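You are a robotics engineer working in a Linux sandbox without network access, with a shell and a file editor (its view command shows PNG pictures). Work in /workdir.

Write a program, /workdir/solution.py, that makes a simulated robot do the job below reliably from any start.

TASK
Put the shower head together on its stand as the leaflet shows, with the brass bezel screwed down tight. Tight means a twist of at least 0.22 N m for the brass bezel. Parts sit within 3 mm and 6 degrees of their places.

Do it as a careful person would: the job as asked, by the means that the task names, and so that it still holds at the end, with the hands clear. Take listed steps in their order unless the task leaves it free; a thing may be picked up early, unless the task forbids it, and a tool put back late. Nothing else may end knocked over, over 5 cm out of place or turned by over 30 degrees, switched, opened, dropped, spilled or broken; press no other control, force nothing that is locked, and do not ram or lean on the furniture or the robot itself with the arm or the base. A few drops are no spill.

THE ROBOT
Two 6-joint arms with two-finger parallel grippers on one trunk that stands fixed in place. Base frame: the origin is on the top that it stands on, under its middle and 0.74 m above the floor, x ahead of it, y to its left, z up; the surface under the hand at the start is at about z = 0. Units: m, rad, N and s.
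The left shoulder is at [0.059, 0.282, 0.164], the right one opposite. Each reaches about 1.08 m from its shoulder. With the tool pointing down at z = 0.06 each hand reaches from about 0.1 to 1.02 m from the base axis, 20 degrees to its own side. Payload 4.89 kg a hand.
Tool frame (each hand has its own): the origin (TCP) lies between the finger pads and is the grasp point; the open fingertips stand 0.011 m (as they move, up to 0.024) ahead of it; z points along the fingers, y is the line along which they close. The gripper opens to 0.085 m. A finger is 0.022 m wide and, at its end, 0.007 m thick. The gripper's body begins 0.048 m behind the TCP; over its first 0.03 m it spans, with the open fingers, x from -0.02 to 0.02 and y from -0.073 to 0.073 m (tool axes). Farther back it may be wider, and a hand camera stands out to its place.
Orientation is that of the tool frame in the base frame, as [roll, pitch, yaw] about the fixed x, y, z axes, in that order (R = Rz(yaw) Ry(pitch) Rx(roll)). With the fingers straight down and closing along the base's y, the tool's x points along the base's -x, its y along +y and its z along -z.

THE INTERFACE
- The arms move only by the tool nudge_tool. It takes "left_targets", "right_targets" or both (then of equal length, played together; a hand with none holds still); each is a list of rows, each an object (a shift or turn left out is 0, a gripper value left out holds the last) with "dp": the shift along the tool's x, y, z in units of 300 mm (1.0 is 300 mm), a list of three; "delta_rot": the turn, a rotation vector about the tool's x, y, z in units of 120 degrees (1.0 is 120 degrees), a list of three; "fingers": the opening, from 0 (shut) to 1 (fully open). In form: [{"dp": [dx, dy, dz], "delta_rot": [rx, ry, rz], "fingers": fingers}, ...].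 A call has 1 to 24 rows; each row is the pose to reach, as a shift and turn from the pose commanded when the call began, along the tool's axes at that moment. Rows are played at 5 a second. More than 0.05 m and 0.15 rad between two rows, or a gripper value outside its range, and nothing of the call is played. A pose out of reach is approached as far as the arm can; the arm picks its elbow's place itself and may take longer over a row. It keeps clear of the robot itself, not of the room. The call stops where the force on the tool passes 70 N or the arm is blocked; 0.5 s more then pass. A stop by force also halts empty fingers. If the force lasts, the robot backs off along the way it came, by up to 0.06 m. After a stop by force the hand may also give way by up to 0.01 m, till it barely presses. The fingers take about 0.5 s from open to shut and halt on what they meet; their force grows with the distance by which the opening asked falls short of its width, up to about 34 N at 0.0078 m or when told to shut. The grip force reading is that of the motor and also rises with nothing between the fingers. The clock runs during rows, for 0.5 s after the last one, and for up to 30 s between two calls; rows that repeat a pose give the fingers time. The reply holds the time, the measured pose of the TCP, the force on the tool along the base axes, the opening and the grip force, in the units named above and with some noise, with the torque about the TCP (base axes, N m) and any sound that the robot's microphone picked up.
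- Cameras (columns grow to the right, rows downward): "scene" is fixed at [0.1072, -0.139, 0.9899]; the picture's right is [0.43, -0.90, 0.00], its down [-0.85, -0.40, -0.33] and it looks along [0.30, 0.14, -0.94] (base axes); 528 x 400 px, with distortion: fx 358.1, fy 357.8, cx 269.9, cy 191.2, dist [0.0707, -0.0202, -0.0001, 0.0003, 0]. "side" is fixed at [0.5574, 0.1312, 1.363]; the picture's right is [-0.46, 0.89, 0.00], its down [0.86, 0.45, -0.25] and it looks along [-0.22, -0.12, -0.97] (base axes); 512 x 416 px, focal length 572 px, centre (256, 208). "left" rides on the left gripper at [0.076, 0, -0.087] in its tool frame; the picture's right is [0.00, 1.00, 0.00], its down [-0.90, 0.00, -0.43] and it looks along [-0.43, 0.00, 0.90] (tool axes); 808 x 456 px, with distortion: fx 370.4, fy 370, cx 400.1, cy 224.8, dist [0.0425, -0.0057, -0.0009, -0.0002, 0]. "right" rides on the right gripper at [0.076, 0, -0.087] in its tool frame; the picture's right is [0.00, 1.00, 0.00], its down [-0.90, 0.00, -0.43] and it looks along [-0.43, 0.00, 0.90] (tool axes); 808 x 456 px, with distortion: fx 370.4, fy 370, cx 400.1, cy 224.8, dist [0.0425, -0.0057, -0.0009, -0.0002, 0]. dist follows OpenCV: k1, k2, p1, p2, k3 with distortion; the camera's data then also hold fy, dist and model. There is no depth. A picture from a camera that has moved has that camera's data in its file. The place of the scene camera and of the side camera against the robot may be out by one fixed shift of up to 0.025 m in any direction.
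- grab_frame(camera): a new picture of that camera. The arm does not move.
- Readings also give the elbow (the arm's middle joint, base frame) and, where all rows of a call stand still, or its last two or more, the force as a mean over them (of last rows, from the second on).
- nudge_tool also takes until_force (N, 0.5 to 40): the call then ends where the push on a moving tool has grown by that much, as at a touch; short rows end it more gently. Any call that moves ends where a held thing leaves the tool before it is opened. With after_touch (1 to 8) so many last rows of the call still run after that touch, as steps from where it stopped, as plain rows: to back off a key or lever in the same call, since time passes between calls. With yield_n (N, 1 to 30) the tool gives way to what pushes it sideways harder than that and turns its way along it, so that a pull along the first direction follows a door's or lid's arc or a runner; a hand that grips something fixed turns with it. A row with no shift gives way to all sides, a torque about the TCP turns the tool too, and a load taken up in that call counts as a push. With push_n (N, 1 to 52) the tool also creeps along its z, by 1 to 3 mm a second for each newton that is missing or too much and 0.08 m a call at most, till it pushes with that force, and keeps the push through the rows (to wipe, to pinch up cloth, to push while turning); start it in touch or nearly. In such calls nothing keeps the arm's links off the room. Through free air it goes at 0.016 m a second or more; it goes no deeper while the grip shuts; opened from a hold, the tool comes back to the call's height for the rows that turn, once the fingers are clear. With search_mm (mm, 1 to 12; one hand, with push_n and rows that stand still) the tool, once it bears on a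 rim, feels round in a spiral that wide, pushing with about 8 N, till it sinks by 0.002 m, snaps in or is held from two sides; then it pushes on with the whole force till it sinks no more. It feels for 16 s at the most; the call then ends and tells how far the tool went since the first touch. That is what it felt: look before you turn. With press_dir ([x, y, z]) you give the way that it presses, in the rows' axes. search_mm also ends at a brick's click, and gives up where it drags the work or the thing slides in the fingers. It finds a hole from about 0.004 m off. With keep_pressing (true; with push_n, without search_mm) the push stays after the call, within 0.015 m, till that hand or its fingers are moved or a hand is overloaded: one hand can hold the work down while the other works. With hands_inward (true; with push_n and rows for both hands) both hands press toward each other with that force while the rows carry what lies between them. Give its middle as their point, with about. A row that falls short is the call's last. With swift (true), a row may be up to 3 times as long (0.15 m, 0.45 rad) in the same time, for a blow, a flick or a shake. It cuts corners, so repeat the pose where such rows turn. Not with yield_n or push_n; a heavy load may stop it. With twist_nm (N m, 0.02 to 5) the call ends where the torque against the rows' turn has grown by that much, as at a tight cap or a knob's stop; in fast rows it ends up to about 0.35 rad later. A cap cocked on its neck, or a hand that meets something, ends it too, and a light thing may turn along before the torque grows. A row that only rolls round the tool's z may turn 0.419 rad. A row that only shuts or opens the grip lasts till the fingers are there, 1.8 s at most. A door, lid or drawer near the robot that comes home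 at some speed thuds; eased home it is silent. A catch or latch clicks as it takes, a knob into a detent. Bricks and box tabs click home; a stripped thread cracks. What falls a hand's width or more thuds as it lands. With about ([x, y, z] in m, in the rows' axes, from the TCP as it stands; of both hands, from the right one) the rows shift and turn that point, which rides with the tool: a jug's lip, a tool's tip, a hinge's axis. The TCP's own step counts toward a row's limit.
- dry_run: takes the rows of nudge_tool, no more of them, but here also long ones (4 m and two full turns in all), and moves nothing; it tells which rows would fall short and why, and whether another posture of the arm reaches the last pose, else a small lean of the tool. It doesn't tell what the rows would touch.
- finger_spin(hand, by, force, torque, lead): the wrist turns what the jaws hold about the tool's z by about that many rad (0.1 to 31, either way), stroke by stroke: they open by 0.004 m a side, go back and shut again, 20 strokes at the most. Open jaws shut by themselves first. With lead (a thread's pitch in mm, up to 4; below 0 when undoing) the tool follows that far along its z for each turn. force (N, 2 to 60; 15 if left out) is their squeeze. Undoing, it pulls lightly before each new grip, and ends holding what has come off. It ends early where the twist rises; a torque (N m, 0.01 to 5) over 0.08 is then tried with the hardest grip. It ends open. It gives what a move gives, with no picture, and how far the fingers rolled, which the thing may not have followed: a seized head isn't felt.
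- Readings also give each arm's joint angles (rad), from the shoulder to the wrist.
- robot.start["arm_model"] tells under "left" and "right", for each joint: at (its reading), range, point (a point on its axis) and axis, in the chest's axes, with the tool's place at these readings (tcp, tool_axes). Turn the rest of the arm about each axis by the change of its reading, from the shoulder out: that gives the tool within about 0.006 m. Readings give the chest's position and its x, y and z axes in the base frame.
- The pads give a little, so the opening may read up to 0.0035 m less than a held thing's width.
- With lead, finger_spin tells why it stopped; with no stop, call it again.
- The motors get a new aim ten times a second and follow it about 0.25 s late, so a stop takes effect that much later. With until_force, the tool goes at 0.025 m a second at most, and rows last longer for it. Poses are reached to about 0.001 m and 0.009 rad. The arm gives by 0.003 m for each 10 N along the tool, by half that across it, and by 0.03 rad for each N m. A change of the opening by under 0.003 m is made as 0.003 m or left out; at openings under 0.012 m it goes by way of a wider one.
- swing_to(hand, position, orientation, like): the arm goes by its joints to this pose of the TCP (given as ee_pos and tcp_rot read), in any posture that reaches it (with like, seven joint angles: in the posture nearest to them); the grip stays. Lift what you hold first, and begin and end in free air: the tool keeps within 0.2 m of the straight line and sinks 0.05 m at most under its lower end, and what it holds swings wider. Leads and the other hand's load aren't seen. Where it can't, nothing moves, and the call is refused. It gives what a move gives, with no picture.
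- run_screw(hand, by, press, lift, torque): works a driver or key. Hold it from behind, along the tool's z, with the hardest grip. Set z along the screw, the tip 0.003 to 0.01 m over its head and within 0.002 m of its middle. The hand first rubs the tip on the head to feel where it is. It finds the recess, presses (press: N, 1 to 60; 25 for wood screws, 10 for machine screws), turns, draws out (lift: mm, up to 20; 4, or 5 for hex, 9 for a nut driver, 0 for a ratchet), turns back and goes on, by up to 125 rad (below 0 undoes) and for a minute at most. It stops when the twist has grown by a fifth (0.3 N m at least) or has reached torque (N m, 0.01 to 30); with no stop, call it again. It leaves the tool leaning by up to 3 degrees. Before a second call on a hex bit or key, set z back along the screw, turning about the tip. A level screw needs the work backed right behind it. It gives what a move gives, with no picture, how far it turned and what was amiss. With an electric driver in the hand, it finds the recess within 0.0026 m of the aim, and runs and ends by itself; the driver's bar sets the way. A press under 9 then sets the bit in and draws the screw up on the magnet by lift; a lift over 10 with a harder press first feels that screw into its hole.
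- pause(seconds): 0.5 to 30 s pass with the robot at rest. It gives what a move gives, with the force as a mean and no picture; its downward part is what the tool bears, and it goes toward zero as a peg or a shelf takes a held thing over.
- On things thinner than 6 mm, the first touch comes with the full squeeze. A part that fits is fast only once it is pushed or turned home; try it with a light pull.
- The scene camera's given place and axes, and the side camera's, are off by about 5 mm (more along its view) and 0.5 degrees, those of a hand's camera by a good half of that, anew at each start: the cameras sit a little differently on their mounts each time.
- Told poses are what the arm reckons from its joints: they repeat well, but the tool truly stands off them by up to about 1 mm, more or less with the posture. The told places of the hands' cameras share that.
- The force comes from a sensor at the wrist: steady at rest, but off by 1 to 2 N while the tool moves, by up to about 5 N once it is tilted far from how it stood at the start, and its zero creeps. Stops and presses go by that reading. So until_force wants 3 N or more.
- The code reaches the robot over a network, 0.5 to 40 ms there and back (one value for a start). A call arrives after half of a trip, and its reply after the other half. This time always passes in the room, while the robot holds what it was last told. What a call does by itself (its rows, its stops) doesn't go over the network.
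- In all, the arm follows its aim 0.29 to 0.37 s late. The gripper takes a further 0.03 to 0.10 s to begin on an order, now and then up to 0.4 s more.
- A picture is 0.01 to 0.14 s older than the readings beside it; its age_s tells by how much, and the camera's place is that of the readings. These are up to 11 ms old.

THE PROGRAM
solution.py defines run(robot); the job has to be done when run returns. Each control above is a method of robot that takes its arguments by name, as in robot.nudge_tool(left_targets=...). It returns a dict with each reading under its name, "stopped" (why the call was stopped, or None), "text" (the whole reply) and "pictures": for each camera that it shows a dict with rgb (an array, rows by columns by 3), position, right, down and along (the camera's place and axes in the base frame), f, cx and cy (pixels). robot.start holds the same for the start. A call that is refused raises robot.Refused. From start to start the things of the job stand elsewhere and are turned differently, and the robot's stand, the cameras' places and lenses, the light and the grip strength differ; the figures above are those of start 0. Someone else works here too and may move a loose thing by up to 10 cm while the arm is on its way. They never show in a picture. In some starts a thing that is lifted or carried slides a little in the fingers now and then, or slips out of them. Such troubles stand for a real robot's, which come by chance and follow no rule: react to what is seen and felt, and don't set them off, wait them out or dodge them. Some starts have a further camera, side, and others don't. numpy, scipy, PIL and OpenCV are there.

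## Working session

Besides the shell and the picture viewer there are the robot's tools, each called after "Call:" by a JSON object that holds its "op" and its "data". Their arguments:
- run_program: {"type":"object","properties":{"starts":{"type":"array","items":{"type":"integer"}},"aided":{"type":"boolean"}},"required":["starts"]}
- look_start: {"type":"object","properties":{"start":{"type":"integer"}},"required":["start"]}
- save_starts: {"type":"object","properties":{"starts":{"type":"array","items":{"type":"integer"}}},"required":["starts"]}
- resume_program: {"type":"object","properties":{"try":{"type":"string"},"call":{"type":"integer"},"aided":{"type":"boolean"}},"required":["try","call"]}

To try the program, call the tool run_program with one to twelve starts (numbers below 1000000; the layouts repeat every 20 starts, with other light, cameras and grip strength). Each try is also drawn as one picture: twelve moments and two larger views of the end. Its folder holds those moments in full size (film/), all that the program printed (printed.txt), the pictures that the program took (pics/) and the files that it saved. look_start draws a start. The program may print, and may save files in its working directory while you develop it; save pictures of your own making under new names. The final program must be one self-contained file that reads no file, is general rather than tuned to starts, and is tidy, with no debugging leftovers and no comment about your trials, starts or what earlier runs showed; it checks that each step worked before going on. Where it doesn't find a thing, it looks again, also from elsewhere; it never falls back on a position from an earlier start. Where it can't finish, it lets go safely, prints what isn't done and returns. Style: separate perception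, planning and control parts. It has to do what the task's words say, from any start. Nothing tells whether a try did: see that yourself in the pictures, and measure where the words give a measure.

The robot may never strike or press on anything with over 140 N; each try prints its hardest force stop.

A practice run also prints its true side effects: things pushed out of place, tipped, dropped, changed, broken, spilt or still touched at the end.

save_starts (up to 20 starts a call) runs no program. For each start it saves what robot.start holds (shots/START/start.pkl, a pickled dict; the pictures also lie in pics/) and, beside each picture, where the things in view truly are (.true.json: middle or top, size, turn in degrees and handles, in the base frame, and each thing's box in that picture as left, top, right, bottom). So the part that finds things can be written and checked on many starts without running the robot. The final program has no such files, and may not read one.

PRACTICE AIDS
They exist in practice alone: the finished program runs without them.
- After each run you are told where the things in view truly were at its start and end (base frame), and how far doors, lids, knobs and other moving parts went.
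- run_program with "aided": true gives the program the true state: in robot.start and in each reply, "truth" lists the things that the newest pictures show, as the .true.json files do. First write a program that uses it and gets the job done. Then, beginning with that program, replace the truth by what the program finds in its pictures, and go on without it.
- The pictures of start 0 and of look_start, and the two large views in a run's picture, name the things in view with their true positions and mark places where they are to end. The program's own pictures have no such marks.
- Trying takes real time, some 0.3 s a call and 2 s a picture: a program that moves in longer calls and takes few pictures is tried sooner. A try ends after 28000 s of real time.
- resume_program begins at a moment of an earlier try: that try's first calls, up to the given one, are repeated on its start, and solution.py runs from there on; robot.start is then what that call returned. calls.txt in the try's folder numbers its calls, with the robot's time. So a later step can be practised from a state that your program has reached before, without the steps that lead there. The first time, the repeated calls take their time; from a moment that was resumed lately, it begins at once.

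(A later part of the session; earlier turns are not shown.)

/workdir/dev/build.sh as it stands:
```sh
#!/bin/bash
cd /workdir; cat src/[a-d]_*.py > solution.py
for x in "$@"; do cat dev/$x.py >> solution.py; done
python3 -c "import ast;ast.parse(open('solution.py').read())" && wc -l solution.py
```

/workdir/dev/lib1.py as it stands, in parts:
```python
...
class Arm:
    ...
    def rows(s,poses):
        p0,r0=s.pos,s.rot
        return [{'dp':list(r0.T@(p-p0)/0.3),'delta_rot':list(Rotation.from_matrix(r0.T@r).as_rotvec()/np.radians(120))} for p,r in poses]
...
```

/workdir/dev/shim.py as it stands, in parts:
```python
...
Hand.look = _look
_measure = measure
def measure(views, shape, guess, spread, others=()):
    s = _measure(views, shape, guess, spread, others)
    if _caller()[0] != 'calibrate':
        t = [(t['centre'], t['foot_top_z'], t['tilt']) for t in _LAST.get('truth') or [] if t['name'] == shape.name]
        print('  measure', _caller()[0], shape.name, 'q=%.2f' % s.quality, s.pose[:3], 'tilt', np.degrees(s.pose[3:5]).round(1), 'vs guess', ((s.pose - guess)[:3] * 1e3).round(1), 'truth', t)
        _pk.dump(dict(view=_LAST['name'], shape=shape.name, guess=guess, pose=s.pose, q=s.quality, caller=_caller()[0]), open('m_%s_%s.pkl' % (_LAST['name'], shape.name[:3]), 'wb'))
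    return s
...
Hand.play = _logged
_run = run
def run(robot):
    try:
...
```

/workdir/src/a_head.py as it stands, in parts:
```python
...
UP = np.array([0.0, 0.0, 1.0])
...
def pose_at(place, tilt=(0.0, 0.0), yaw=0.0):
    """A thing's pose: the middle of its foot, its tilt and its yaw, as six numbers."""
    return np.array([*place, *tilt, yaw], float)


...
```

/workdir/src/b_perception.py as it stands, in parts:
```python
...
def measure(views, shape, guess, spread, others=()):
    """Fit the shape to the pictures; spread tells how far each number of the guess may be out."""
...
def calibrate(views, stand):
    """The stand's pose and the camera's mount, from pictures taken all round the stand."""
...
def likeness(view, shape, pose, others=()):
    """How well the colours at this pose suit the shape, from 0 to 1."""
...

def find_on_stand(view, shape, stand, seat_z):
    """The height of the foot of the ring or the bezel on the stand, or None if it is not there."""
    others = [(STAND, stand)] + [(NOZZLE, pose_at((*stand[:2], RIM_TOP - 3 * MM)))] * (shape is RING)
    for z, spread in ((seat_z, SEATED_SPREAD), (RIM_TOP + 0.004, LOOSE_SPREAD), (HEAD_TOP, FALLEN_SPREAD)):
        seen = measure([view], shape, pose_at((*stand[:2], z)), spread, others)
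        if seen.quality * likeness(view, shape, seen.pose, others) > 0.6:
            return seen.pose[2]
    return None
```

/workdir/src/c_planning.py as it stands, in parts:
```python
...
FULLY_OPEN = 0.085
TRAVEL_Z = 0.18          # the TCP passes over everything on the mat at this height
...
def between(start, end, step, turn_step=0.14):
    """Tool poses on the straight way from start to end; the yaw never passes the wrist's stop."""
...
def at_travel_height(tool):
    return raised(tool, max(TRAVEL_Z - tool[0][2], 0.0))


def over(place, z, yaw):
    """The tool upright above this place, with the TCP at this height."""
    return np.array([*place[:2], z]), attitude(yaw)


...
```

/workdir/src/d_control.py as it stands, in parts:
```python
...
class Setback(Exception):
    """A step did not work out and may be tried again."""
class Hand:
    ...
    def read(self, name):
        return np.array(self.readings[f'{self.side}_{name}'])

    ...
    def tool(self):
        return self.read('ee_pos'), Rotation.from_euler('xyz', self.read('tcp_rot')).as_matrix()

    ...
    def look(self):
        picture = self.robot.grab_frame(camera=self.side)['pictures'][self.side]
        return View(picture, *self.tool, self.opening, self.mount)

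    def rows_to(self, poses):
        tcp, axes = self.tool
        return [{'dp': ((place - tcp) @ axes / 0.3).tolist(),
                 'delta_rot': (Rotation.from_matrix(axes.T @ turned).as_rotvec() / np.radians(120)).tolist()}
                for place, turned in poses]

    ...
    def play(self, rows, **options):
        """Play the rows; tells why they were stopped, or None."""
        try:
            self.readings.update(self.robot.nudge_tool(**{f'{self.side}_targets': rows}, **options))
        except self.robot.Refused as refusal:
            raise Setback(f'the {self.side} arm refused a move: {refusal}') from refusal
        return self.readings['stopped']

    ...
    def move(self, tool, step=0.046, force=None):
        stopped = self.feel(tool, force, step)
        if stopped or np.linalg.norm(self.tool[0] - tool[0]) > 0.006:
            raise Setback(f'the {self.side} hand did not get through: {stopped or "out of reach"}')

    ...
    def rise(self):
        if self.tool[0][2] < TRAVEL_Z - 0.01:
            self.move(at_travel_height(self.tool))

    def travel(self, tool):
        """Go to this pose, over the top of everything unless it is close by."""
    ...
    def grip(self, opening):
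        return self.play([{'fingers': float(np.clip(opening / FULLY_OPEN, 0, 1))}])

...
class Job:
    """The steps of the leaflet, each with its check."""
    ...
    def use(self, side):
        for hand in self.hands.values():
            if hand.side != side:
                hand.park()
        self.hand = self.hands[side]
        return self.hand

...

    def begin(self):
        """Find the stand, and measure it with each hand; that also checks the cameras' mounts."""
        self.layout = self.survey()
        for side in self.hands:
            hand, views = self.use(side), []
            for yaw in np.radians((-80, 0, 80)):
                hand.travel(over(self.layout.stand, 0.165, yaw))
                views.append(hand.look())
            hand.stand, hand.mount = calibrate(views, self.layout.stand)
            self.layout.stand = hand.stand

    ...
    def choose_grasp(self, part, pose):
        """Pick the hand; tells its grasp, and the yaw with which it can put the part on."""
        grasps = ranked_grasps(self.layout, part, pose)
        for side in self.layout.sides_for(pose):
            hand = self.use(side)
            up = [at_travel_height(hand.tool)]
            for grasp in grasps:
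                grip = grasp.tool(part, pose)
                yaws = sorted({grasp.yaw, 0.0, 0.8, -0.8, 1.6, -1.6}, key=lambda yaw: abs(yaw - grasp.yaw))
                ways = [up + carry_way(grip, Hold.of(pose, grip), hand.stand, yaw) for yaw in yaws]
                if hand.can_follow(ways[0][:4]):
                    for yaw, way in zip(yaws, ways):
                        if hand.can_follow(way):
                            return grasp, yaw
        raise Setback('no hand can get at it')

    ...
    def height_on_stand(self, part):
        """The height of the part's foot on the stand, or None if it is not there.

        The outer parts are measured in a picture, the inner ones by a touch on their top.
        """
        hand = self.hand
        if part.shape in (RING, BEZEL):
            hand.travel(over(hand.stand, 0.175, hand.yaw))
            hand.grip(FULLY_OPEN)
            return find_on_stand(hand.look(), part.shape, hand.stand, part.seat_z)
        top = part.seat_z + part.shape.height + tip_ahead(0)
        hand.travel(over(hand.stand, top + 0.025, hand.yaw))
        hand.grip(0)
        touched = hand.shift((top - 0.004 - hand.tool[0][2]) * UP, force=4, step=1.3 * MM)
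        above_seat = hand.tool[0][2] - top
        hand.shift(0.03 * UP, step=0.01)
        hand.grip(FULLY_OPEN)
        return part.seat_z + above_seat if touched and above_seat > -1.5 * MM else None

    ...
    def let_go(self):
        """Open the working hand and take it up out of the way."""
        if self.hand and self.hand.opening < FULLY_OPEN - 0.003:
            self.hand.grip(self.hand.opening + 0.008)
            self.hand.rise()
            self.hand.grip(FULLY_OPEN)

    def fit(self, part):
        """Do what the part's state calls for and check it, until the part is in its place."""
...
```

```bash
cd /workdir; python3 - <<'EOF'
s=open('src/b_perception.py').read()
s=s.replace("def find_on_stand(view, shape, stand, seat_z):","def find_on_stand(views, shape, stand, seat_z):")
s=s.replace("""        seen = measure([view], shape, pose_at((*stand[:2], z)), spread, others)
        if seen.quality * likeness(view, shape, seen.pose, others) > 0.6:""","""        seen = measure(views, shape, pose_at((*stand[:2], z)), spread, others)
        if seen.quality * max(likeness(view, shape, seen.pose, others) for view in views) > 0.6:""")
open('src/b_perception.py','w').write(s)
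s=open('src/d_control.py').read()
s=s.replace("""            hand.travel(over(hand.stand, 0.175, hand.yaw))
            hand.grip(FULLY_OPEN)
            return find_on_stand(hand.look(), part.shape, hand.stand, part.seat_z)
""","""            hand.rise()
            hand.grip(FULLY_OPEN)
            return find_on_stand(self.views_round(hand.stand, (60, -60)), part.shape, hand.stand, part.seat_z)
""")
s=s.replace("""            hand, views = self.use(side), []
            for yaw in np.radians((-80, 0, 80)):
                hand.travel(over(self.layout.stand, 0.165, yaw))
                views.append(hand.look())
            hand.stand, hand.mount = calibrate(views, self.layout.stand)
""","""            hand = self.use(side)
            hand.stand, hand.mount = calibrate(self.views_round(self.layout.stand, (-80, 0, 80)), self.layout.stand)
""")
s=s.replace('''    def begin(self):''','''    def views_round(self, stand, degrees):
        """Pictures of the stand from just above it, with the hand at these yaws."""
        views = []
        for yaw in np.radians(degrees):
            self.hand.travel(over(stand, TRAVEL_Z - 0.009, yaw))
            views.append(self.hand.look())
        return views

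    def begin(self):''')
open('src/d_control.py','w').write(s)
s=open('dev/shim.py').read()
s=s.replace("dict(view=_LAST['name'], shape","dict(view=_LAST['name'], n=len(views), shape").replace("open('m_%s_%s.pkl' % (_LAST['name'], shape.name[:3]), 'wb')","open('m_%s_%s_%d.pkl' % (_LAST['name'], shape.name[:3], _count()), 'wb')")
s=s.replace("_measure = measure\n","_measure = measure\ndef _count():\n    _LAST['k'] = _LAST.get('k', 0) + 1; return _LAST['k']\n")
s=s.replace("_run = run\n","""def _truth(hand, name):
    return [(t['centre'], t['foot_top_z'], t['tilt'], t['yaw']) for t in hand.readings.get('truth') or [] if t['name'] == name]
_hos = Job.height_on_stand
def _height(self, part):
    z = _hos(self, part); print('EVT stand', part.shape.name, z and round(z * 1e3, 1), _truth(self.hand, part.shape.name)); return z
Job.height_on_stand = _height
_low = Job.lower
def _lower(self, part, hold, yaw):
    z = _low(self, part, hold, yaw); print('EVT lowered', part.shape.name, round(z * 1e3, 1)); return z
Job.lower = _lower
_take = Job.take
def _taking(self, part, pose, view, grasp):
    print('EVT take', part.shape.name, self.hand.side, (pose[:3] * 1e3).round(1), np.degrees(pose[3:5]).round(0), 'yaw %.0f' % np.degrees(grasp.yaw), grasp.side, grasp.leaning, [(t['centre'], t['foot_top_z'], t['tilt']) for t in _LAST.get('truth') or [] if t['name'] == part.shape.name])
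    return _take(self, part, pose, view, grasp)
Job.take = _taking
_search = Job.search
def _searching(self, part):
    pose = _search(self, part); print('EVT found', part.shape.name, (pose[:3] * 1e3).round(0), [(t['centre'], t['foot_top_z'], t['tilt']) for t in _LAST.get('truth') or [] if t['name'] == part.shape.name]); return pose
Job.search = _searching
_run = run
""")
open('dev/shim.py','w').write(s)
EOF
cat > dev/drop.py <<'EOF'

_DROPPED = set(); _carry = Job.carry
def _dropping(self, part, hold, yaw):
    if part.shape.name in _DROPPED: return _carry(self, part, hold, yaw)
    _DROPPED.add(part.shape.name); H = self.hand
    rng = np.random.default_rng(int(abs(H.stand[0] * 1e7)) % 100000 + len(_DROPPED))
    up = at_travel_height(H.tool); legs = [between(H.tool, up, 0.03), between(up, hold.tool(pose_at((*H.stand[:2], 0.15)), yaw), 0.03)]
    leg = int(rng.random() < 0.75)
    if leg: H.move(up, step=0.03)
    path = between(H.tool, legs[leg][-1], 0.03)[:24]; k = rng.integers(len(path)); rows = H.rows_to(path[:k + 3])
    for row in rows[k:]: row['fingers'] = (part.width + 0.006) / FULLY_OPEN
    H.play(rows); H.play([{}] * 3)
    print('EVT DROP', part.shape.name, 'leg', leg, k, len(path), _truth(H, part.shape.name))
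    raise Setback('dropped')
Job.carry = _dropping
def _fit(self, part, _orig=Job.fit):
    try:
        _orig(self, part)
    except Setback as s:
        print('EVT GAVE UP', s); self.let_go()
Job.fit = _fit; Job.STEPS_PER_PART = 8
EOF
cat > dev/ev.sh <<'EOF'
#!/bin/bash
# ev.sh run : events and messages
grep -E '^(EVT|RES|The |Stopped|Traceback|  File|[A-Za-z]+Error|(filter|swirl|nozzle|sealing|brass) [a-z]+:|the )' runs/$1/printed.txt | sed -E 's/; the commanded.*//; s/^EVT //; s/ (screen|insert|plate)//; s/sealing //; s/brass //; s/, / /g' | cut -c1-${W:-150}
EOF
chmod +x dev/ev.sh; dev/build.sh shim drop
```

```text
1239 solution.py
```

Call:
{"op": "run_program", "data": {"starts": [172,173,174,175,176,177,178,179], "aided": true}}

```text
start 172: the program ran to its end; ended at 734 s after 699 calls; force stops 0; side effects: none; picture: runs/044_start172/film.png
truly, at the start (base frame, m): filter screen middle [0.189, 0.088, 0.019], turned 78.0 degrees; swirl insert middle [0.379, 0.022, 0.018], turned 63.0 degrees; nozzle plate middle [0.38, -0.119, 0.018], turned 29.0 degrees; sealing ring middle [0.215, -0.29, 0.021], turned -90.0 degrees; brass bezel middle [0.225, -0.21, 0.018], turned -74.0 degrees; shower head leaflet middle [0.554, -0.05, 0.133], turned -86.0 degrees; shower head board middle [0.27, -0.085, 0.011], turned -90.0 degrees
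truly, at the end (base frame, m): filter screen middle [0.235, -0.086, 0.105], turned 75.0 degrees; swirl insert middle [0.249, -0.031, 0.036], turned 62.0 degrees; nozzle plate middle [0.235, -0.084, 0.119], turned 33.0 degrees; sealing ring middle [0.31, -0.73, 0.03], turned -108.0 degrees; brass bezel middle [0.22, -0.178, 0.027], turned 41.0 degrees

start 173: the program ran to its end; ended at 684 s after 500 calls; force stops 0; side effects: none; picture: runs/044_start173/film.png
truly, at the start (base frame, m): filter screen middle [0.158, 0.046, 0.019], turned -179.0 degrees; swirl insert middle [0.402, -0.205, 0.018], turned -76.0 degrees; nozzle plate middle [0.356, -0.081, 0.018], turned 27.0 degrees; sealing ring middle [0.215, -0.29, 0.021], turned -90.0 degrees; brass bezel middle [0.31, -0.298, 0.018], turned -19.0 degrees; shower head leaflet middle [0.557, -0.188, 0.133], turned -85.0 degrees; shower head board middle [0.27, -0.085, 0.011], turned -90.0 degrees; shower head shell middle [0.235, -0.085, 0.062], turned -90.0 degrees
truly, at the end (base frame, m): filter screen middle [0.235, -0.086, 0.105], turned -168.0 degrees; swirl insert middle [0.235, -0.085, 0.108], turned -74.0 degrees; nozzle plate middle [0.235, -0.086, 0.118], turned 34.0 degrees; sealing ring middle [0.235, -0.085, 0.104], turned -84.0 degrees; brass bezel middle [0.235, -0.085, 0.113], turned -6.0 degrees

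start 174: the program ran to its end; ended at 566 s after 440 calls; force stops 0; side effects: none; picture: runs/044_start174/film.png
truly, at the start (base frame, m): filter screen middle [0.294, 0.207, 0.019], turned -3.0 degrees; swirl insert middle [0.481, 0.095, 0.018], turned 138.0 degrees; nozzle plate middle [0.473, 0.284, 0.018], turned -63.0 degrees; sealing ring middle [0.315, -0.14, 0.021], turned -90.0 degrees; brass bezel middle [0.404, -0.138, 0.018], turned 132.0 degrees; shower head leaflet middle [0.672, 0.152, 0.133], turned -91.0 degrees; shower head shell middle [0.335, 0.065, 0.062], turned -90.0 degrees; shower head board middle [0.37, 0.065, 0.011], turned -90.0 degrees
truly, at the end (base frame, m): filter screen middle [0.334, 0.066, 0.105], turned -6.0 degrees; swirl insert middle [0.445, 0.004, 0.018], turned -118.0 degrees; nozzle plate middle [0.418, 0.117, 0.028], turned -74.0 degrees; sealing ring middle [0.335, 0.065, 0.104], turned -102.0 degrees; brass bezel middle [0.335, 0.065, 0.113], turned 90.0 degrees

start 175: the program ran to its end; ended at 700 s after 504 calls; force stops 0; side effects: none; picture: runs/044_start175/film.png
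truly, at the start (base frame, m): filter screen middle [0.263, 0.18, 0.019], turned -141.0 degrees; swirl insert middle [0.445, 0.189, 0.018], turned 3.0 degrees; nozzle plate middle [0.407, -0.019, 0.018], turned 156.0 degrees; sealing ring middle [0.265, -0.14, 0.021], turned -90.0 degrees; brass bezel middle [0.426, -0.139, 0.018], turned 79.0 degrees; shower head leaflet middle [0.603, 0.037, 0.133], turned -86.0 degrees; shower head shell middle [0.285, 0.065, 0.062], turned -90.0 degrees; shower head board middle [0.32, 0.065, 0.011], turned -90.0 degrees
truly, at the end (base frame, m): filter screen middle [0.237, 0.166, 0.02], turned 86.0 degrees; swirl insert middle [0.285, 0.065, 0.104], turned 5.0 degrees; nozzle plate middle [0.285, 0.065, 0.118], turned 155.0 degrees; sealing ring middle [0.285, 0.065, 0.104], turned -92.0 degrees; brass bezel middle [0.285, 0.065, 0.113], turned 64.0 degrees

start 176: the program ran to its end; ended at 642 s after 447 calls; force stops 0; side effects: none; picture: runs/044_start176/film.png
truly, at the start (base frame, m): filter screen middle [0.395, 0.246, 0.019], turned -73.0 degrees; swirl insert middle [0.446, 0.099, 0.018], turned -73.0 degrees; nozzle plate middle [0.338, 0.135, 0.018], turned -11.0 degrees; sealing ring middle [0.315, -0.19, 0.021], turned -90.0 degrees; brass bezel middle [0.492, -0.028, 0.018], turned -48.0 degrees; shower head leaflet middle [0.674, 0.08, 0.133], turned -91.0 degrees; shower head shell middle [0.335, 0.015, 0.062], turned -90.0 degrees; shower head board middle [0.37, 0.015, 0.011], turned -90.0 degrees
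truly, at the end (base frame, m): filter screen middle [0.423, 0.15, 0.019], turned 27.0 degrees; swirl insert middle [0.335, 0.014, 0.104], turned -76.0 degrees; nozzle plate middle [0.322, 0.064, 0.036], turned 21.0 degrees; sealing ring middle [0.335, 0.015, 0.104], turned -98.0 degrees; brass bezel middle [0.436, -0.011, 0.018], turned -45.0 degrees; shower head shell middle [0.335, 0.015, 0.062], turned -90.0 degrees; shower head board middle [0.37, 0.015, 0.011], turned -90.0 degrees; shower head leaflet middle [0.674, 0.08, 0.133], turned -91.0 degrees

start 177: the program ran to its end; ended at 541 s after 382 calls; force stops 0; side effects: none; picture: runs/044_start177/film.png
truly, at the start (base frame, m): filter screen middle [0.233, 0.171, 0.019], turned 115.0 degrees; swirl insert middle [0.361, 0.111, 0.018], turned 131.0 degrees; nozzle plate middle [0.485, 0.072, 0.018], turned 178.0 degrees; sealing ring middle [0.315, -0.24, 0.021], turned -90.0 degrees; brass bezel middle [0.495, -0.069, 0.018], turned 176.0 degrees; shower head leaflet middle [0.656, -0.072, 0.133], turned -94.0 degrees; shower head shell middle [0.335, -0.035, 0.062], turned -90.0 degrees; shower head board middle [0.37, -0.035, 0.011], turned -90.0 degrees
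truly, at the end (base frame, m): filter screen middle [0.336, -0.035, 0.105], turned 125.0 degrees; swirl insert middle [0.361, 0.111, 0.018], turned 131.0 degrees; nozzle plate middle [0.336, -0.035, 0.119], turned 176.0 degrees; sealing ring middle [0.335, -0.035, 0.104], turned -60.0 degrees; brass bezel middle [0.48, -0.052, 0.018], turned 6.0 degrees

start 178: the program ran to its end; ended at 780 s after 508 calls; force stops 0; side effects: none; picture: runs/044_start178/film.png
truly, at the start (base frame, m): filter screen middle [0.306, 0.357, 0.015], turned -168.0 degrees; swirl insert middle [0.506, -0.098, 0.018], turned 59.0 degrees; nozzle plate middle [0.474, 0.164, 0.018], turned 69.0 degrees; sealing ring middle [0.315, -0.14, 0.021], turned -90.0 degrees; brass bezel middle [0.493, 0.006, 0.018], turned 74.0 degrees; shower head leaflet middle [0.669, 0.088, 0.133], turned -88.0 degrees; shower head shell middle [0.335, 0.065, 0.062], turned -90.0 degrees; shower head board middle [0.37, 0.065, 0.011], turned -90.0 degrees
truly, at the end (base frame, m): filter screen middle [0.306, 0.358, 0.015], turned -168.0 degrees; swirl insert middle [0.335, 0.066, 0.104], turned 59.0 degrees; nozzle plate middle [0.335, 0.066, 0.118], turned 68.0 degrees; sealing ring middle [0.334, 0.065, 0.104], turned -81.0 degrees; brass bezel middle [0.335, 0.065, 0.113], turned 76.0 degrees

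start 179: the program ran to its end; ended at 550 s after 402 calls; force stops 0; side effects: none; picture: runs/044_start179/film.png
truly, at the start (base frame, m): filter screen middle [0.281, 0.192, 0.019], turned -38.0 degrees; swirl insert middle [0.315, 0.103, 0.018], turned -142.0 degrees; nozzle plate middle [0.407, -0.034, 0.018], turned -105.0 degrees; sealing ring middle [0.265, -0.24, 0.021], turned -90.0 degrees; brass bezel middle [0.392, -0.179, 0.018], turned -164.0 degrees; shower head leaflet middle [0.609, -0.125, 0.133], turned -89.0 degrees; shower head shell middle [0.285, -0.035, 0.062], turned -90.0 degrees; shower head board middle [0.32, -0.035, 0.011], turned -90.0 degrees
truly, at the end (base frame, m): filter screen middle [0.286, -0.035, 0.105], turned -45.0 degrees; swirl insert middle [0.285, -0.035, 0.108], turned -138.0 degrees; nozzle plate middle [0.286, -0.035, 0.118], turned -102.0 degrees; sealing ring middle [0.282, -0.087, 0.031], turned -89.0 degrees; brass bezel middle [0.285, -0.035, 0.113], turned -177.0 degrees
```

```bash
cd /workdir; for s in 172 173 174 175; do echo "== $s"; W=135 dev/ev.sh 044_start$s | grep -v '^The \|^lowered' | uniq -c | sed -E 's/^ +1 //; s/^ +//'; done
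```

```text
== 172
found filter [187.  89.  10.] [([0.189 0.088 0.019] [0.01 0.027] 0)]
take filter left [189.   87.    9.8] [0. 0.] yaw 0 0 False [([0.189 0.088 0.019] [0.01 0.027] 0)]
DROP filter leg 1 0 7 [([0.189 0.087 0.019] [0.01 0.027] 0 74.0)]
filter: dropped
stand filter None [([0.189 0.087 0.019] [0.01 0.027] 0 74.0)]
found filter [188.  87.  10.] [([0.189 0.087 0.019] [0.01 0.027] 0)]
take filter left [189.   86.    9.8] [0. 0.] yaw 0 0 False [([0.189 0.087 0.019] [0.01 0.027] 0)]
stand filter 95.5 [([0.235 -0.086 0.105] [0.096 0.113] 0 75.0)]
found swirl [375.  20.  10.] [([0.379 0.022 0.018] [0.01 0.026] 0)]
take swirl left [378.9  20.9   9.9] [0. 0.] yaw 0 0 False [([0.379 0.022 0.018] [0.01 0.026] 0)]
DROP swirl leg 1 5 6 [([0.253 -0.074 0.122] [0.114 0.13] 0 65.0)]
swirl: dropped
stand swirl 103.3 [([0.254 -0.074 0.122] [0.114 0.13] 0 65.0)]
stand swirl 127.8 [([0.249 -0.031 0.036] [0.028 0.044] 0 62.0)]
stand swirl None [([0.249 -0.031 0.036] [0.028 0.044] 0 62.0)]
found swirl [246. -32.  28.] [([0.249 -0.031 0.036] [0.028 0.044] 0)]
swirl: it is no longer where it was seen
stand swirl None [([0.249 -0.031 0.036] [0.028 0.044] 0 62.0)]
swirl: it is nowhere to be seen
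stand swirl None [([0.249 -0.031 0.036] [0.028 0.044] 0 62.0)]
GAVE UP the swirl could not be fitted
found nozzle [ 378. -122.   10.] [([0.38 -0.119 0.018] [0.01 0.025] 0)]
take nozzle right [ 379.6 -117.8    9.4] [0. 0.] yaw 0 0 False [([0.38 -0.119 0.018] [0.01 0.025] 0)]
DROP nozzle leg 0 0 5 [([0.38 -0.119 0.018] [0.01 0.025] 0 32.0)]
nozzle: dropped
stand nozzle None [([0.38 -0.119 0.018] [0.01 0.025] 0 32.0)]
found nozzle [ 378. -122.   10.] [([0.38 -0.119 0.018] [0.01 0.025] 0)]
take nozzle right [ 379.3 -117.9    9.1] [0. 0.] yaw 0 0 False [([0.38 -0.119 0.018] [0.01 0.025] 0)]
stand nozzle 110.8 [([0.235 -0.085 0.119] [0.111 0.126] 0 33.0)]
found ring [ 218. -291.   19.] [([0.215 -0.29 0.021] [0.019 0.023] 0)]
take ring right [ 214.5 -289.3   18.5] [0. 0.] yaw -60 1 True [([0.215 -0.29 0.021] [0.019 0.023] 0)]
DROP ring leg 1 4 7 [([0.356 -0.585 0.03] [-0.012 0.072] 90 -108.0)]
ring: dropped
stand ring None [([0.31 -0.73 0.03] [-0.009 0.068] 90 -108.0)]
ring: it is nowhere to be seen
stand ring None [([0.31 -0.73 0.03] [-0.009 0.068] 90 -108.0)]
ring: it is nowhere to be seen
stand ring None [([0.31 -0.73 0.03] [-0.009 0.068] 90 -108.0)]
ring: it is nowhere to be seen
stand ring None [([0.31 -0.73 0.03] [-0.009 0.068] 90 -108.0)]
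GAVE UP the ring could not be fitted
found bezel [ 225. -208.   10.] [([0.225 -0.21 0.018] [0.01 0.025] 0)]
take bezel right [ 224.4 -208.8   10.1] [0. 0.] yaw 60 0 False [([0.225 -0.21 0.018] [0.01 0.025] 0)]
DROP bezel leg 1 3 5 [([0.22 -0.179 0.027] [0.005 0.049] 159 49.0)]
bezel: dropped
stand bezel None [([0.22 -0.179 0.027] [0.005 0.049] 159 49.0)]
found bezel [ 219. -177.   10.] [([0.22 -0.179 0.027] [0.005 0.049] 159)]
take bezel left [ 219.1 -180.4   23.2] [27. -2.] yaw 75 0 False [([0.22 -0.179 0.027] [0.005 0.049] 159)]
bezel: it does not go down to its seat
stand bezel None [([0.219 -0.178 0.027] [0.005 0.049] 159 49.0)]
found bezel [ 218. -178.   10.] [([0.219 -0.178 0.027] [0.005 0.049] 159)]
bezel: its place is not clear
stand bezel None [([0.219 -0.178 0.027] [0.005 0.049] 159 49.0)]
found bezel [ 218. -177.   10.] [([0.219 -0.178 0.027] [0.005 0.049] 159)]
take bezel left [ 220.1 -173.    16.9] [33. -4.] yaw 75 0 False [([0.219 -0.178 0.027] [0.005 0.049] 159)]
bezel: it does not go down to its seat
stand bezel None [([0.22 -0.178 0.027] [0.005 0.049] 159 41.0)]
GAVE UP the bezel could not be fitted
== 173
found filter [160.  44.  10.] [([0.158 0.046 0.019] [0.01 0.027] 0)]
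take filter left [158.4  46.8   9.8] [0. 0.] yaw 0 0 False [([0.158 0.046 0.019] [0.01 0.027] 0)]
DROP filter leg 0 0 5 [([0.157 0.047 0.019] [0.01 0.027] 0 -179.0)]
filter: dropped
stand filter None [([0.157 0.047 0.019] [0.01 0.027] 0 -179.0)]
found filter [160.  47.  10.] [([0.157 0.047 0.019] [0.01 0.027] 0)]
take filter left [157.5  47.8   9.9] [0. 0.] yaw 0 0 False [([0.157 0.047 0.019] [0.01 0.027] 0)]
stand filter 95.4 [([0.235 -0.086 0.105] [0.096 0.113] 0 -168.0)]
found swirl [ 403. -208.   10.] [([0.402 -0.205 0.018] [0.01 0.026] 0)]
take swirl right [ 402.2 -205.9    9.6] [0. 0.] yaw 0 0 False [([0.402 -0.205 0.018] [0.01 0.026] 0)]
DROP swirl leg 1 5 7 [([0.281 -0.119 0.036] [0.028 0.044] 0 -73.0)]
swirl: dropped
stand swirl None [([0.281 -0.119 0.036] [0.028 0.044] 0 -73.0)]
found swirl [ 283. -120.   28.] [([0.281 -0.119 0.036] [0.028 0.044] 0)]
take swirl right [ 282.8 -120.4   26.2] [0. 0.] yaw -30 0 False [([0.281 -0.119 0.036] [0.028 0.044] 0)]
stand swirl 99.3 [([0.235 -0.085 0.108] [0.1 0.116] 0 -74.0)]
found nozzle [356. -80.  10.] [([0.356 -0.081 0.018] [0.01 0.025] 0)]
take nozzle right [356.4 -81.9   9.6] [0. 0.] yaw -45 0 False [([0.356 -0.081 0.018] [0.01 0.025] 0)]
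DROP nozzle leg 0 4 5 [([0.356 -0.081 0.018] [0.01 0.025] 0 32.0)]
nozzle: dropped
stand nozzle None [([0.356 -0.081 0.018] [0.01 0.025] 0 32.0)]
found nozzle [356. -80.  10.] [([0.356 -0.081 0.018] [0.01 0.025] 0)]
take nozzle right [356.6 -82.    9.4] [0. 0.] yaw -45 0 False [([0.356 -0.081 0.018] [0.01 0.025] 0)]
stand nozzle 110.5 [([0.235 -0.085 0.119] [0.111 0.126] 0 34.0)]
found ring [ 212. -292.   19.] [([0.215 -0.29 0.021] [0.019 0.023] 0)]
take ring right [ 215.3 -291.1   18.8] [0. 0.] yaw -30 1 True [([0.215 -0.29 0.021] [0.019 0.023] 0)]
DROP ring leg 1 3 7 [([0.241 -0.178 0.022] [0.007 0.036] 20 -69.0)]
ring: dropped
stand ring None [([0.241 -0.178 0.022] [0.007 0.036] 20 -69.0)]
found ring [ 243. -178.   19.] [([0.241 -0.178 0.022] [0.007 0.036] 20)]
take ring right [ 241.  -177.7   19.6] [20. -0.] yaw 0 -1 False [([0.241 -0.178 0.022] [0.007 0.036] 20)]
ring: it does not go down to its seat
stand ring None [([0.248 -0.176 0.022] [0.008 0.035] 21 -82.0)]
found ring [ 249. -178.   19.] [([0.248 -0.176 0.022] [0.008 0.035] 21)]
take ring right [ 248.2 -176.4   19.9] [21. -0.] yaw 0 -1 False [([0.248 -0.176 0.022] [0.008 0.035] 21)]
stand ring 111.3 [([0.235 -0.086 0.113] [0.1 0.126] 17 -83.0)]
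stand ring 111.5 [([0.235 -0.086 0.113] [0.1 0.126] 17 -83.0)]
2 stand ring 111.4 [([0.235 -0.086 0.113] [0.1 0.126] 17 -83.0)]
GAVE UP the ring could not be fitted
found bezel [ 311. -301.   10.] [([0.31 -0.298 0.018] [0.01 0.025] 0)]
take bezel right [ 309.8 -299.    10. ] [0. 0.] yaw 0 0 False [([0.31 -0.298 0.018] [0.01 0.025] 0)]
DROP bezel leg 1 0 8 [([0.31 -0.298 0.018] [0.01 0.025] 0 -16.0)]
bezel: dropped
stand bezel None [([0.31 -0.298 0.018] [0.01 0.025] 0 -16.0)]
found bezel [ 311. -301.   10.] [([0.31 -0.298 0.018] [0.01 0.025] 0)]
take bezel right [ 310.4 -298.7   10. ] [0. 0.] yaw 0 0 False [([0.31 -0.298 0.018] [0.01 0.025] 0)]
bezel: the right hand did not get through: stopped in row 4 (right hand): the held thing left the tool
stand bezel None [([0.303 -0.276 0.018] [0.01 0.025] 0 -2.0)]
found bezel [ 304. -277.   10.] [([0.303 -0.276 0.018] [0.01 0.025] 0)]
take bezel right [ 303.7 -276.7   10.1] [0. 0.] yaw 0 0 False [([0.303 -0.276 0.018] [0.01 0.025] 0)]
stand bezel 112.0 [([0.235 -0.085 0.119] [0.112 0.127] 0 -2.0)]
stand bezel 105.7 [([0.235 -0.085 0.113] [0.106 0.121] 0 -6.0)]
== 174
found filter [294. 208.  10.] [([0.294 0.207 0.019] [0.01 0.027] 0)]
take filter left [293.9 206.4   9.6] [0. 0.] yaw 0 0 False [([0.294 0.207 0.019] [0.01 0.027] 0)]
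DROP filter leg 1 1 5 [([0.307 0.194 0.019] [0.01 0.027] 0 -5.0)]
filter: dropped
stand filter None [([0.307 0.194 0.019] [0.01 0.027] 0 -5.0)]
found filter [306. 196.  10.] [([0.307 0.194 0.019] [0.01 0.027] 0)]
take filter left [306.7 193.2   9.9] [0. 0.] yaw 0 0 False [([0.307 0.194 0.019] [0.01 0.027] 0)]
stand filter 95.5 [([0.334 0.065 0.105] [0.096 0.113] 0 -6.0)]
found swirl [483.  97.  10.] [([0.481 0.095 0.018] [0.01 0.026] 0)]
take swirl left [480.9  94.3   9.7] [0. 0.] yaw 0 0 False [([0.481 0.095 0.018] [0.01 0.026] 0)]
DROP swirl leg 1 1 5 [([0.394 0.077 0.036] [0.028 0.044] 0 133.0)]
swirl: dropped
stand swirl None [([0.394 0.077 0.036] [0.028 0.044] 0 133.0)]
found swirl [396.  78.  28.] [([0.394 0.077 0.036] [0.028 0.044] 0)]
swirl: it is no longer where it was seen
stand swirl None [([0.394 0.077 0.036] [0.028 0.044] 0 133.0)]
swirl: it is nowhere to be seen
stand swirl None [([0.394 0.077 0.036] [0.028 0.044] 0 133.0)]
found swirl [396.  78.  28.] [([0.394 0.077 0.036] [0.028 0.044] 0)]
swirl: it is no longer where it was seen
stand swirl None [([0.394 0.077 0.036] [0.028 0.044] 0 133.0)]
GAVE UP the swirl could not be fitted
found nozzle [474. 286.  10.] [([0.473 0.284 0.018] [0.01 0.025] 0)]
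nozzle: it is no longer where it was seen
stand nozzle None [([0.463 0.201 0.018] [0.01 0.025] 0 -63.0)]
found nozzle [465. 203.  10.] [([0.463 0.201 0.018] [0.01 0.025] 0)]
take nozzle left [463.2 200.1  10. ] [0. 0.] yaw 0 0 False [([0.463 0.201 0.018] [0.01 0.025] 0)]
DROP nozzle leg 1 5 7 [([0.417 0.116 0.028] [0.002 0.054] 142 -74.0)]
nozzle: dropped
stand nozzle None [([0.417 0.116 0.028] [0.002 0.054] 142 -74.0)]
found nozzle [105. 389.   0.] [([0.417 0.116 0.028] [0.002 0.054] 142)]
nozzle: no hand can get at it
stand nozzle None [([0.417 0.116 0.028] [0.002 0.054] 142 -74.0)]
nozzle: it is nowhere to be seen
stand nozzle None [([0.417 0.116 0.028] [0.002 0.054] 142 -74.0)]
GAVE UP the nozzle could not be fitted
found ring [ 320. -134.   19.] [([0.315 -0.14 0.021] [0.019 0.023] 0)]
take ring right [ 314.7 -139.1   19.1] [0. 0.] yaw 0 -1 True [([0.315 -0.14 0.021] [0.019 0.023] 0)]
ring: the right hand did not get through: stopped in row 5 (right hand): the held thing left the tool
stand ring None [([0.321 -0.172 0.018] [0.008 0.029] 13 -104.0)]
found ring [ 322. -168.   19.] [([0.321 -0.172 0.018] [0.008 0.029] 13)]
take ring right [ 320.6 -170.7   16.4] [13.  2.] yaw 0 -1 False [([0.321 -0.172 0.018] [0.008 0.029] 13)]
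stand ring 102.0 [([0.335 0.065 0.104] [0.102 0.106] 0 -102.0)]
found bezel [ 403. -136.   10.] [([0.404 -0.138 0.018] [0.01 0.025] 0)]
take bezel right [ 404.  -137.2   10.2] [0. 0.] yaw 0 0 False [([0.404 -0.138 0.018] [0.01 0.025] 0)]
DROP bezel leg 1 3 8 [([0.372 -0.046 0.018] [0.01 0.025] 0 131.0)]
bezel: dropped
stand bezel None [([0.372 -0.046 0.018] [0.01 0.025] 0 131.0)]
found bezel [371. -46.  10.] [([0.372 -0.046 0.018] [0.01 0.025] 0)]
take bezel right [371.8 -45.3  10.3] [0. 0.] yaw 90 0 False [([0.372 -0.046 0.018] [0.01 0.025] 0)]
stand bezel 111.9 [([0.335 0.065 0.119] [0.112 0.127] 0 130.0)]
stand bezel 105.6 [([0.335 0.065 0.113] [0.105 0.12] 0 90.0)]
== 175
found filter [274. 179.  10.] [([0.263 0.18 0.019] [0.01 0.027] 0)]
take filter left [262.7 180.5   9.3] [0. 0.] yaw -15 0 False [([0.263 0.18 0.019] [0.01 0.027] 0)]
DROP filter leg 1 3 4 [([0.237 0.167 0.02] [-0.005 0.045] 142 86.0)]
filter: dropped
stand filter None [([0.237 0.167 0.02] [-0.005 0.045] 142 86.0)]
found filter [237. 167.  10.] [([0.237 0.167 0.02] [-0.005 0.045] 142)]
filter: it is no longer where it was seen
stand filter None [([0.237 0.167 0.02] [-0.005 0.045] 142 86.0)]
filter: it is nowhere to be seen
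stand filter None [([0.237 0.167 0.02] [-0.005 0.045] 142 86.0)]
found filter [236. 166.  10.] [([0.237 0.167 0.02] [-0.005 0.045] 142)]
filter: it is no longer where it was seen
stand filter None [([0.237 0.167 0.02] [-0.005 0.045] 142 86.0)]
GAVE UP the filter could not be fitted
found swirl [449. 195.  10.] [([0.445 0.189 0.018] [0.01 0.026] 0)]
take swirl left [444.7 189.4  10. ] [0. 0.] yaw 0 0 False [([0.445 0.189 0.018] [0.01 0.026] 0)]
DROP swirl leg 0 3 5 [([0.446 0.189 0.018] [0.01 0.026] 0 5.0)]
swirl: dropped
stand swirl None [([0.446 0.189 0.018] [0.01 0.026] 0 5.0)]
found swirl [449. 194.  10.] [([0.446 0.189 0.018] [0.01 0.026] 0)]
take swirl left [446.3 189.    9.9] [0. 0.] yaw 0 0 False [([0.446 0.189 0.018] [0.01 0.026] 0)]
stand swirl None [([0.285 0.065 0.104] [0.096 0.112] 0 5.0)]
found swirl [310. 151.  10.] [([0.285 0.065 0.104] [0.096 0.112] 0)]
swirl: no hand can get at it
stand swirl None [([0.285 0.065 0.104] [0.096 0.112] 0 5.0)]
found swirl [301.  28.  28.] [([0.285 0.065 0.104] [0.096 0.112] 0)]
swirl: no hand can get at it
stand swirl None [([0.285 0.065 0.104] [0.096 0.112] 0 5.0)]
found swirl [314. 133.  28.] [([0.285 0.065 0.104] [0.096 0.112] 0)]
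swirl: it is no longer where it was seen
GAVE UP the swirl could not be fitted
found nozzle [415. -21.  10.] [([0.407 -0.019 0.018] [0.01 0.025] 0)]
take nozzle right [408.3 -19.8  10. ] [0. 0.] yaw 0 0 False [([0.407 -0.019 0.018] [0.01 0.025] 0)]
DROP nozzle leg 1 0 5 [([0.407 -0.02 0.018] [0.01 0.025] 0 147.0)]
nozzle: dropped
stand nozzle None [([0.407 -0.02 0.018] [0.01 0.025] 0 147.0)]
found nozzle [415. -24.  10.] [([0.407 -0.02 0.018] [0.01 0.025] 0)]
take nozzle right [408.2 -20.2   9.6] [0. 0.] yaw 0 0 False [([0.407 -0.02 0.018] [0.01 0.025] 0)]
stand nozzle 110.6 [([0.284 0.065 0.119] [0.111 0.126] 0 147.0)]
found ring [ 274. -138.   19.] [([0.265 -0.14 0.021] [0.019 0.023] 0)]
take ring right [ 266.1 -140.2   18.5] [0. 0.] yaw 15 -1 True [([0.265 -0.14 0.021] [0.019 0.023] 0)]
ring: the right hand did not get through: stopped in row 5 (right hand): the held thing left the tool
stand ring None [([0.271 -0.148 0.02] [0.007 0.033] 16 -93.0)]
found ring [ 273. -154.   19.] [([0.271 -0.148 0.02] [0.007 0.033] 16)]
take ring right [ 271.1 -148.6   17.5] [13.  8.] yaw 30 1 False [([0.271 -0.148 0.02] [0.007 0.033] 16)]
stand ring 110.7 [([0.285 0.065 0.112] [0.101 0.123] 14 -90.0)]
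stand ring 110.0 [([0.285 0.065 0.112] [0.1 0.123] 16 -90.0)]
stand ring 101.8 [([0.284 0.065 0.104] [0.102 0.106] 0 -92.0)]
found bezel [ 432. -145.   10.] [([0.426 -0.139 0.018] [0.01 0.025] 0)]
take bezel right [ 427.1 -139.6   10.1] [0. 0.] yaw 0 0 False [([0.426 -0.139 0.018] [0.01 0.025] 0)]
DROP bezel leg 1 5 9 [([0.347 -0.024 0.027] [0.006 0.048] 20 74.0)]
bezel: dropped
stand bezel None [([0.347 -0.024 0.027] [0.006 0.048] 20 74.0)]
found bezel [356. -25.  10.] [([0.347 -0.024 0.027] [0.006 0.048] 20)]
take bezel right [346.9 -22.7  20.3] [20.  6.] yaw 15 0 False [([0.347 -0.024 0.027] [0.006 0.048] 20)]
bezel: the right hand did not get through: stopped in row 5 (right hand): the held thing left the tool
stand bezel None [([0.346 -0.023 0.027] [0.006 0.049] 21 72.0)]
found bezel [354. -27.  10.] [([0.346 -0.023 0.027] [0.006 0.049] 21)]
take bezel right [346.2 -21.2  20.3] [20.  6.] yaw 15 0 False [([0.346 -0.023 0.027] [0.006 0.049] 21)]
stand bezel 111.8 [([0.285 0.065 0.119] [0.112 0.127] 0 71.0)]
stand bezel 105.7 [([0.285 0.065 0.113] [0.106 0.121] 0 64.0)]
```

```bash
cd /workdir; for s in 176 177 178 179; do echo "== $s"; W=125 dev/ev.sh 044_start$s | grep -v '^The \|^lowered\|^found\|: dropped\|^stand [a-z]* None' | sed -E 's/the (right|left) hand did not get through: //; s/ \[\(.*\) *\]$/&/' | awk '/^take/{print $1,$2,$3,$(NF-8),$(NF-7),$(NF-6); next}{print}' | uniq -c | sed -E 's/^ +1 //; s/^ +//'; done
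```

```text
== 176
take filter left 0 0 False
DROP filter leg 1 7 8 [([0.423 0.15 0.019] [0.01 0.027] 180 27.0)]
filter: it is no longer where it was seen
filter: it is nowhere to be seen
filter: it is no longer where it was seen
GAVE UP the filter could not be fitted
take swirl left 0 0 False
DROP swirl leg 1 2 5 [([0.399 0.062 0.036] [0.028 0.044] 0 -76.0)]
take swirl left -105 0 False
3 swirl: no hand can get at it
GAVE UP the swirl could not be fitted
take nozzle left 0 0 False
DROP nozzle leg 1 3 5 [([0.322 0.064 0.036] [0.028 0.043] 180 21.0)]
2 nozzle: it is nowhere to be seen
nozzle: no hand can get at it
GAVE UP the nozzle could not be fitted
take ring right 0 -1 True
DROP ring leg 1 0 7 [([0.313 -0.229 0.018] [0.01 0.026] 12 -94.0)]
take ring right 0 -1 False
stand ring 102.9 [([0.335 0.015 0.104] [0.102 0.106] 0 -98.0)]
take bezel right 0 0 False
DROP bezel leg 1 2 6 [([0.436 -0.011 0.018] [0.01 0.025] 0 -45.0)]
stand bezel 94.7 [([0.436 -0.011 0.018] [0.01 0.025] 0 -45.0)]
bezel: the fingers do not hold it
5 bezel: out of reach
GAVE UP the bezel could not be fitted
out of reach
== 177
take filter left 0 0 False
DROP filter leg 1 7 8 [([0.269 0.069 0.019] [0.01 0.027] 0 126.0)]
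take filter left -75 0 False
stand filter 95.5 [([0.335 -0.035 0.105] [0.096 0.113] 0 125.0)]
swirl: it is no longer where it was seen
swirl: it is nowhere to be seen
swirl: it is no longer where it was seen
swirl: it is nowhere to be seen
GAVE UP the swirl could not be fitted
take nozzle left 0 0 False
DROP nozzle leg 0 2 5 [([0.484 0.072 0.018] [0.01 0.025] 0 177.0)]
take nozzle left 0 0 False
stand nozzle 110.8 [([0.336 -0.035 0.119] [0.111 0.126] 0 176.0)]
take ring right 0 -1 True
DROP ring leg 1 2 7 [([0.315 -0.178 0.012] [0.01 0.014] 0 -65.0)]
take ring right 0 1 False
stand ring 102.3 [([0.335 -0.035 0.104] [0.102 0.106] 0 -60.0)]
take bezel right 0 0 False
DROP bezel leg 1 3 6 [([0.48 -0.052 0.018] [0.01 0.025] 180 6.0)]
2 bezel: no hand can get at it
bezel: its place is not clear
GAVE UP the bezel could not be fitted
== 178
filter: it is no longer where it was seen
filter: it is nowhere to be seen
filter: it is no longer where it was seen
filter: it is nowhere to be seen
GAVE UP the filter could not be fitted
take swirl right 0 0 False
DROP swirl leg 1 1 8 [([0.479 -0.07 0.018] [0.01 0.026] 0 59.0)]
take swirl right 0 0 False
3 swirl: no hand can get at it
GAVE UP the swirl could not be fitted
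take nozzle left 0 0 False
DROP nozzle leg 0 4 5 [([0.473 0.163 0.018] [0.01 0.025] 0 69.0)]
take nozzle left 0 0 False
stand nozzle 110.8 [([0.335 0.065 0.119] [0.111 0.126] 0 70.0)]
take ring right 0 -1 True
DROP ring leg 0 3 5 [([0.316 -0.157 0.019] [0.01 0.029] 15 -90.0)]
take ring right 0 1 False
stand ring 110.9 [([0.336 0.065 0.112] [0.102 0.122] 15 -82.0)]
stand ring 111.1 [([0.336 0.065 0.112] [0.102 0.122] 15 -82.0)]
stand ring 110.8 [([0.336 0.065 0.112] [0.102 0.122] 16 -82.0)]
stand ring 110.2 [([0.336 0.065 0.112] [0.102 0.122] 16 -83.0)]
stand ring 111.4 [([0.336 0.065 0.112] [0.102 0.122] 16 -83.0)]
stand ring 102.0 [([0.335 0.065 0.104] [0.102 0.106] 0 -81.0)]
take bezel right 0 0 False
DROP bezel leg 1 0 6 [([0.493 0.006 0.018] [0.01 0.025] 0 77.0)]
take bezel right 0 0 False
stand bezel 112.0 [([0.335 0.065 0.119] [0.112 0.127] 0 79.0)]
stand bezel 106.0 [([0.335 0.065 0.113] [0.106 0.121] 0 76.0)]
== 179
take filter left 0 0 False
DROP filter leg 1 3 8 [([0.281 0.106 0.022] [0.008 0.036] 11 -45.0)]
filter: no hand can get at it
take filter left 0 0 False
stand filter 95.7 [([0.285 -0.035 0.105] [0.096 0.113] 0 -45.0)]
take swirl left 0 0 False
DROP swirl leg 1 0 5 [([0.316 0.099 0.018] [0.01 0.026] 0 -139.0)]
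take swirl left 0 0 False
stand swirl 99.7 [([0.285 -0.035 0.108] [0.1 0.116] 0 -138.0)]
take nozzle right -45 0 False
nozzle: stopped in row 4 (right hand): the held thing left the tool
take nozzle right 45 0 False
stand nozzle 110.9 [([0.286 -0.035 0.119] [0.111 0.126] 0 -102.0)]
take ring right -30 1 True
DROP ring leg 1 5 7 [([0.282 -0.087 0.031] [0.027 0.036] 5 -89.0)]
3 ring: no hand can get at it
GAVE UP the ring could not be fitted
take bezel right 0 0 False
DROP bezel leg 1 2 6 [([0.349 -0.113 0.028] [0.007 0.048] 22 -164.0)]
bezel: it is no longer where it was seen
take bezel right 0 0 False
stand bezel 111.7 [([0.285 -0.035 0.119] [0.112 0.127] 0 -172.0)]
stand bezel 106.0 [([0.285 -0.035 0.113] [0.106 0.121] 0 -177.0)]
```

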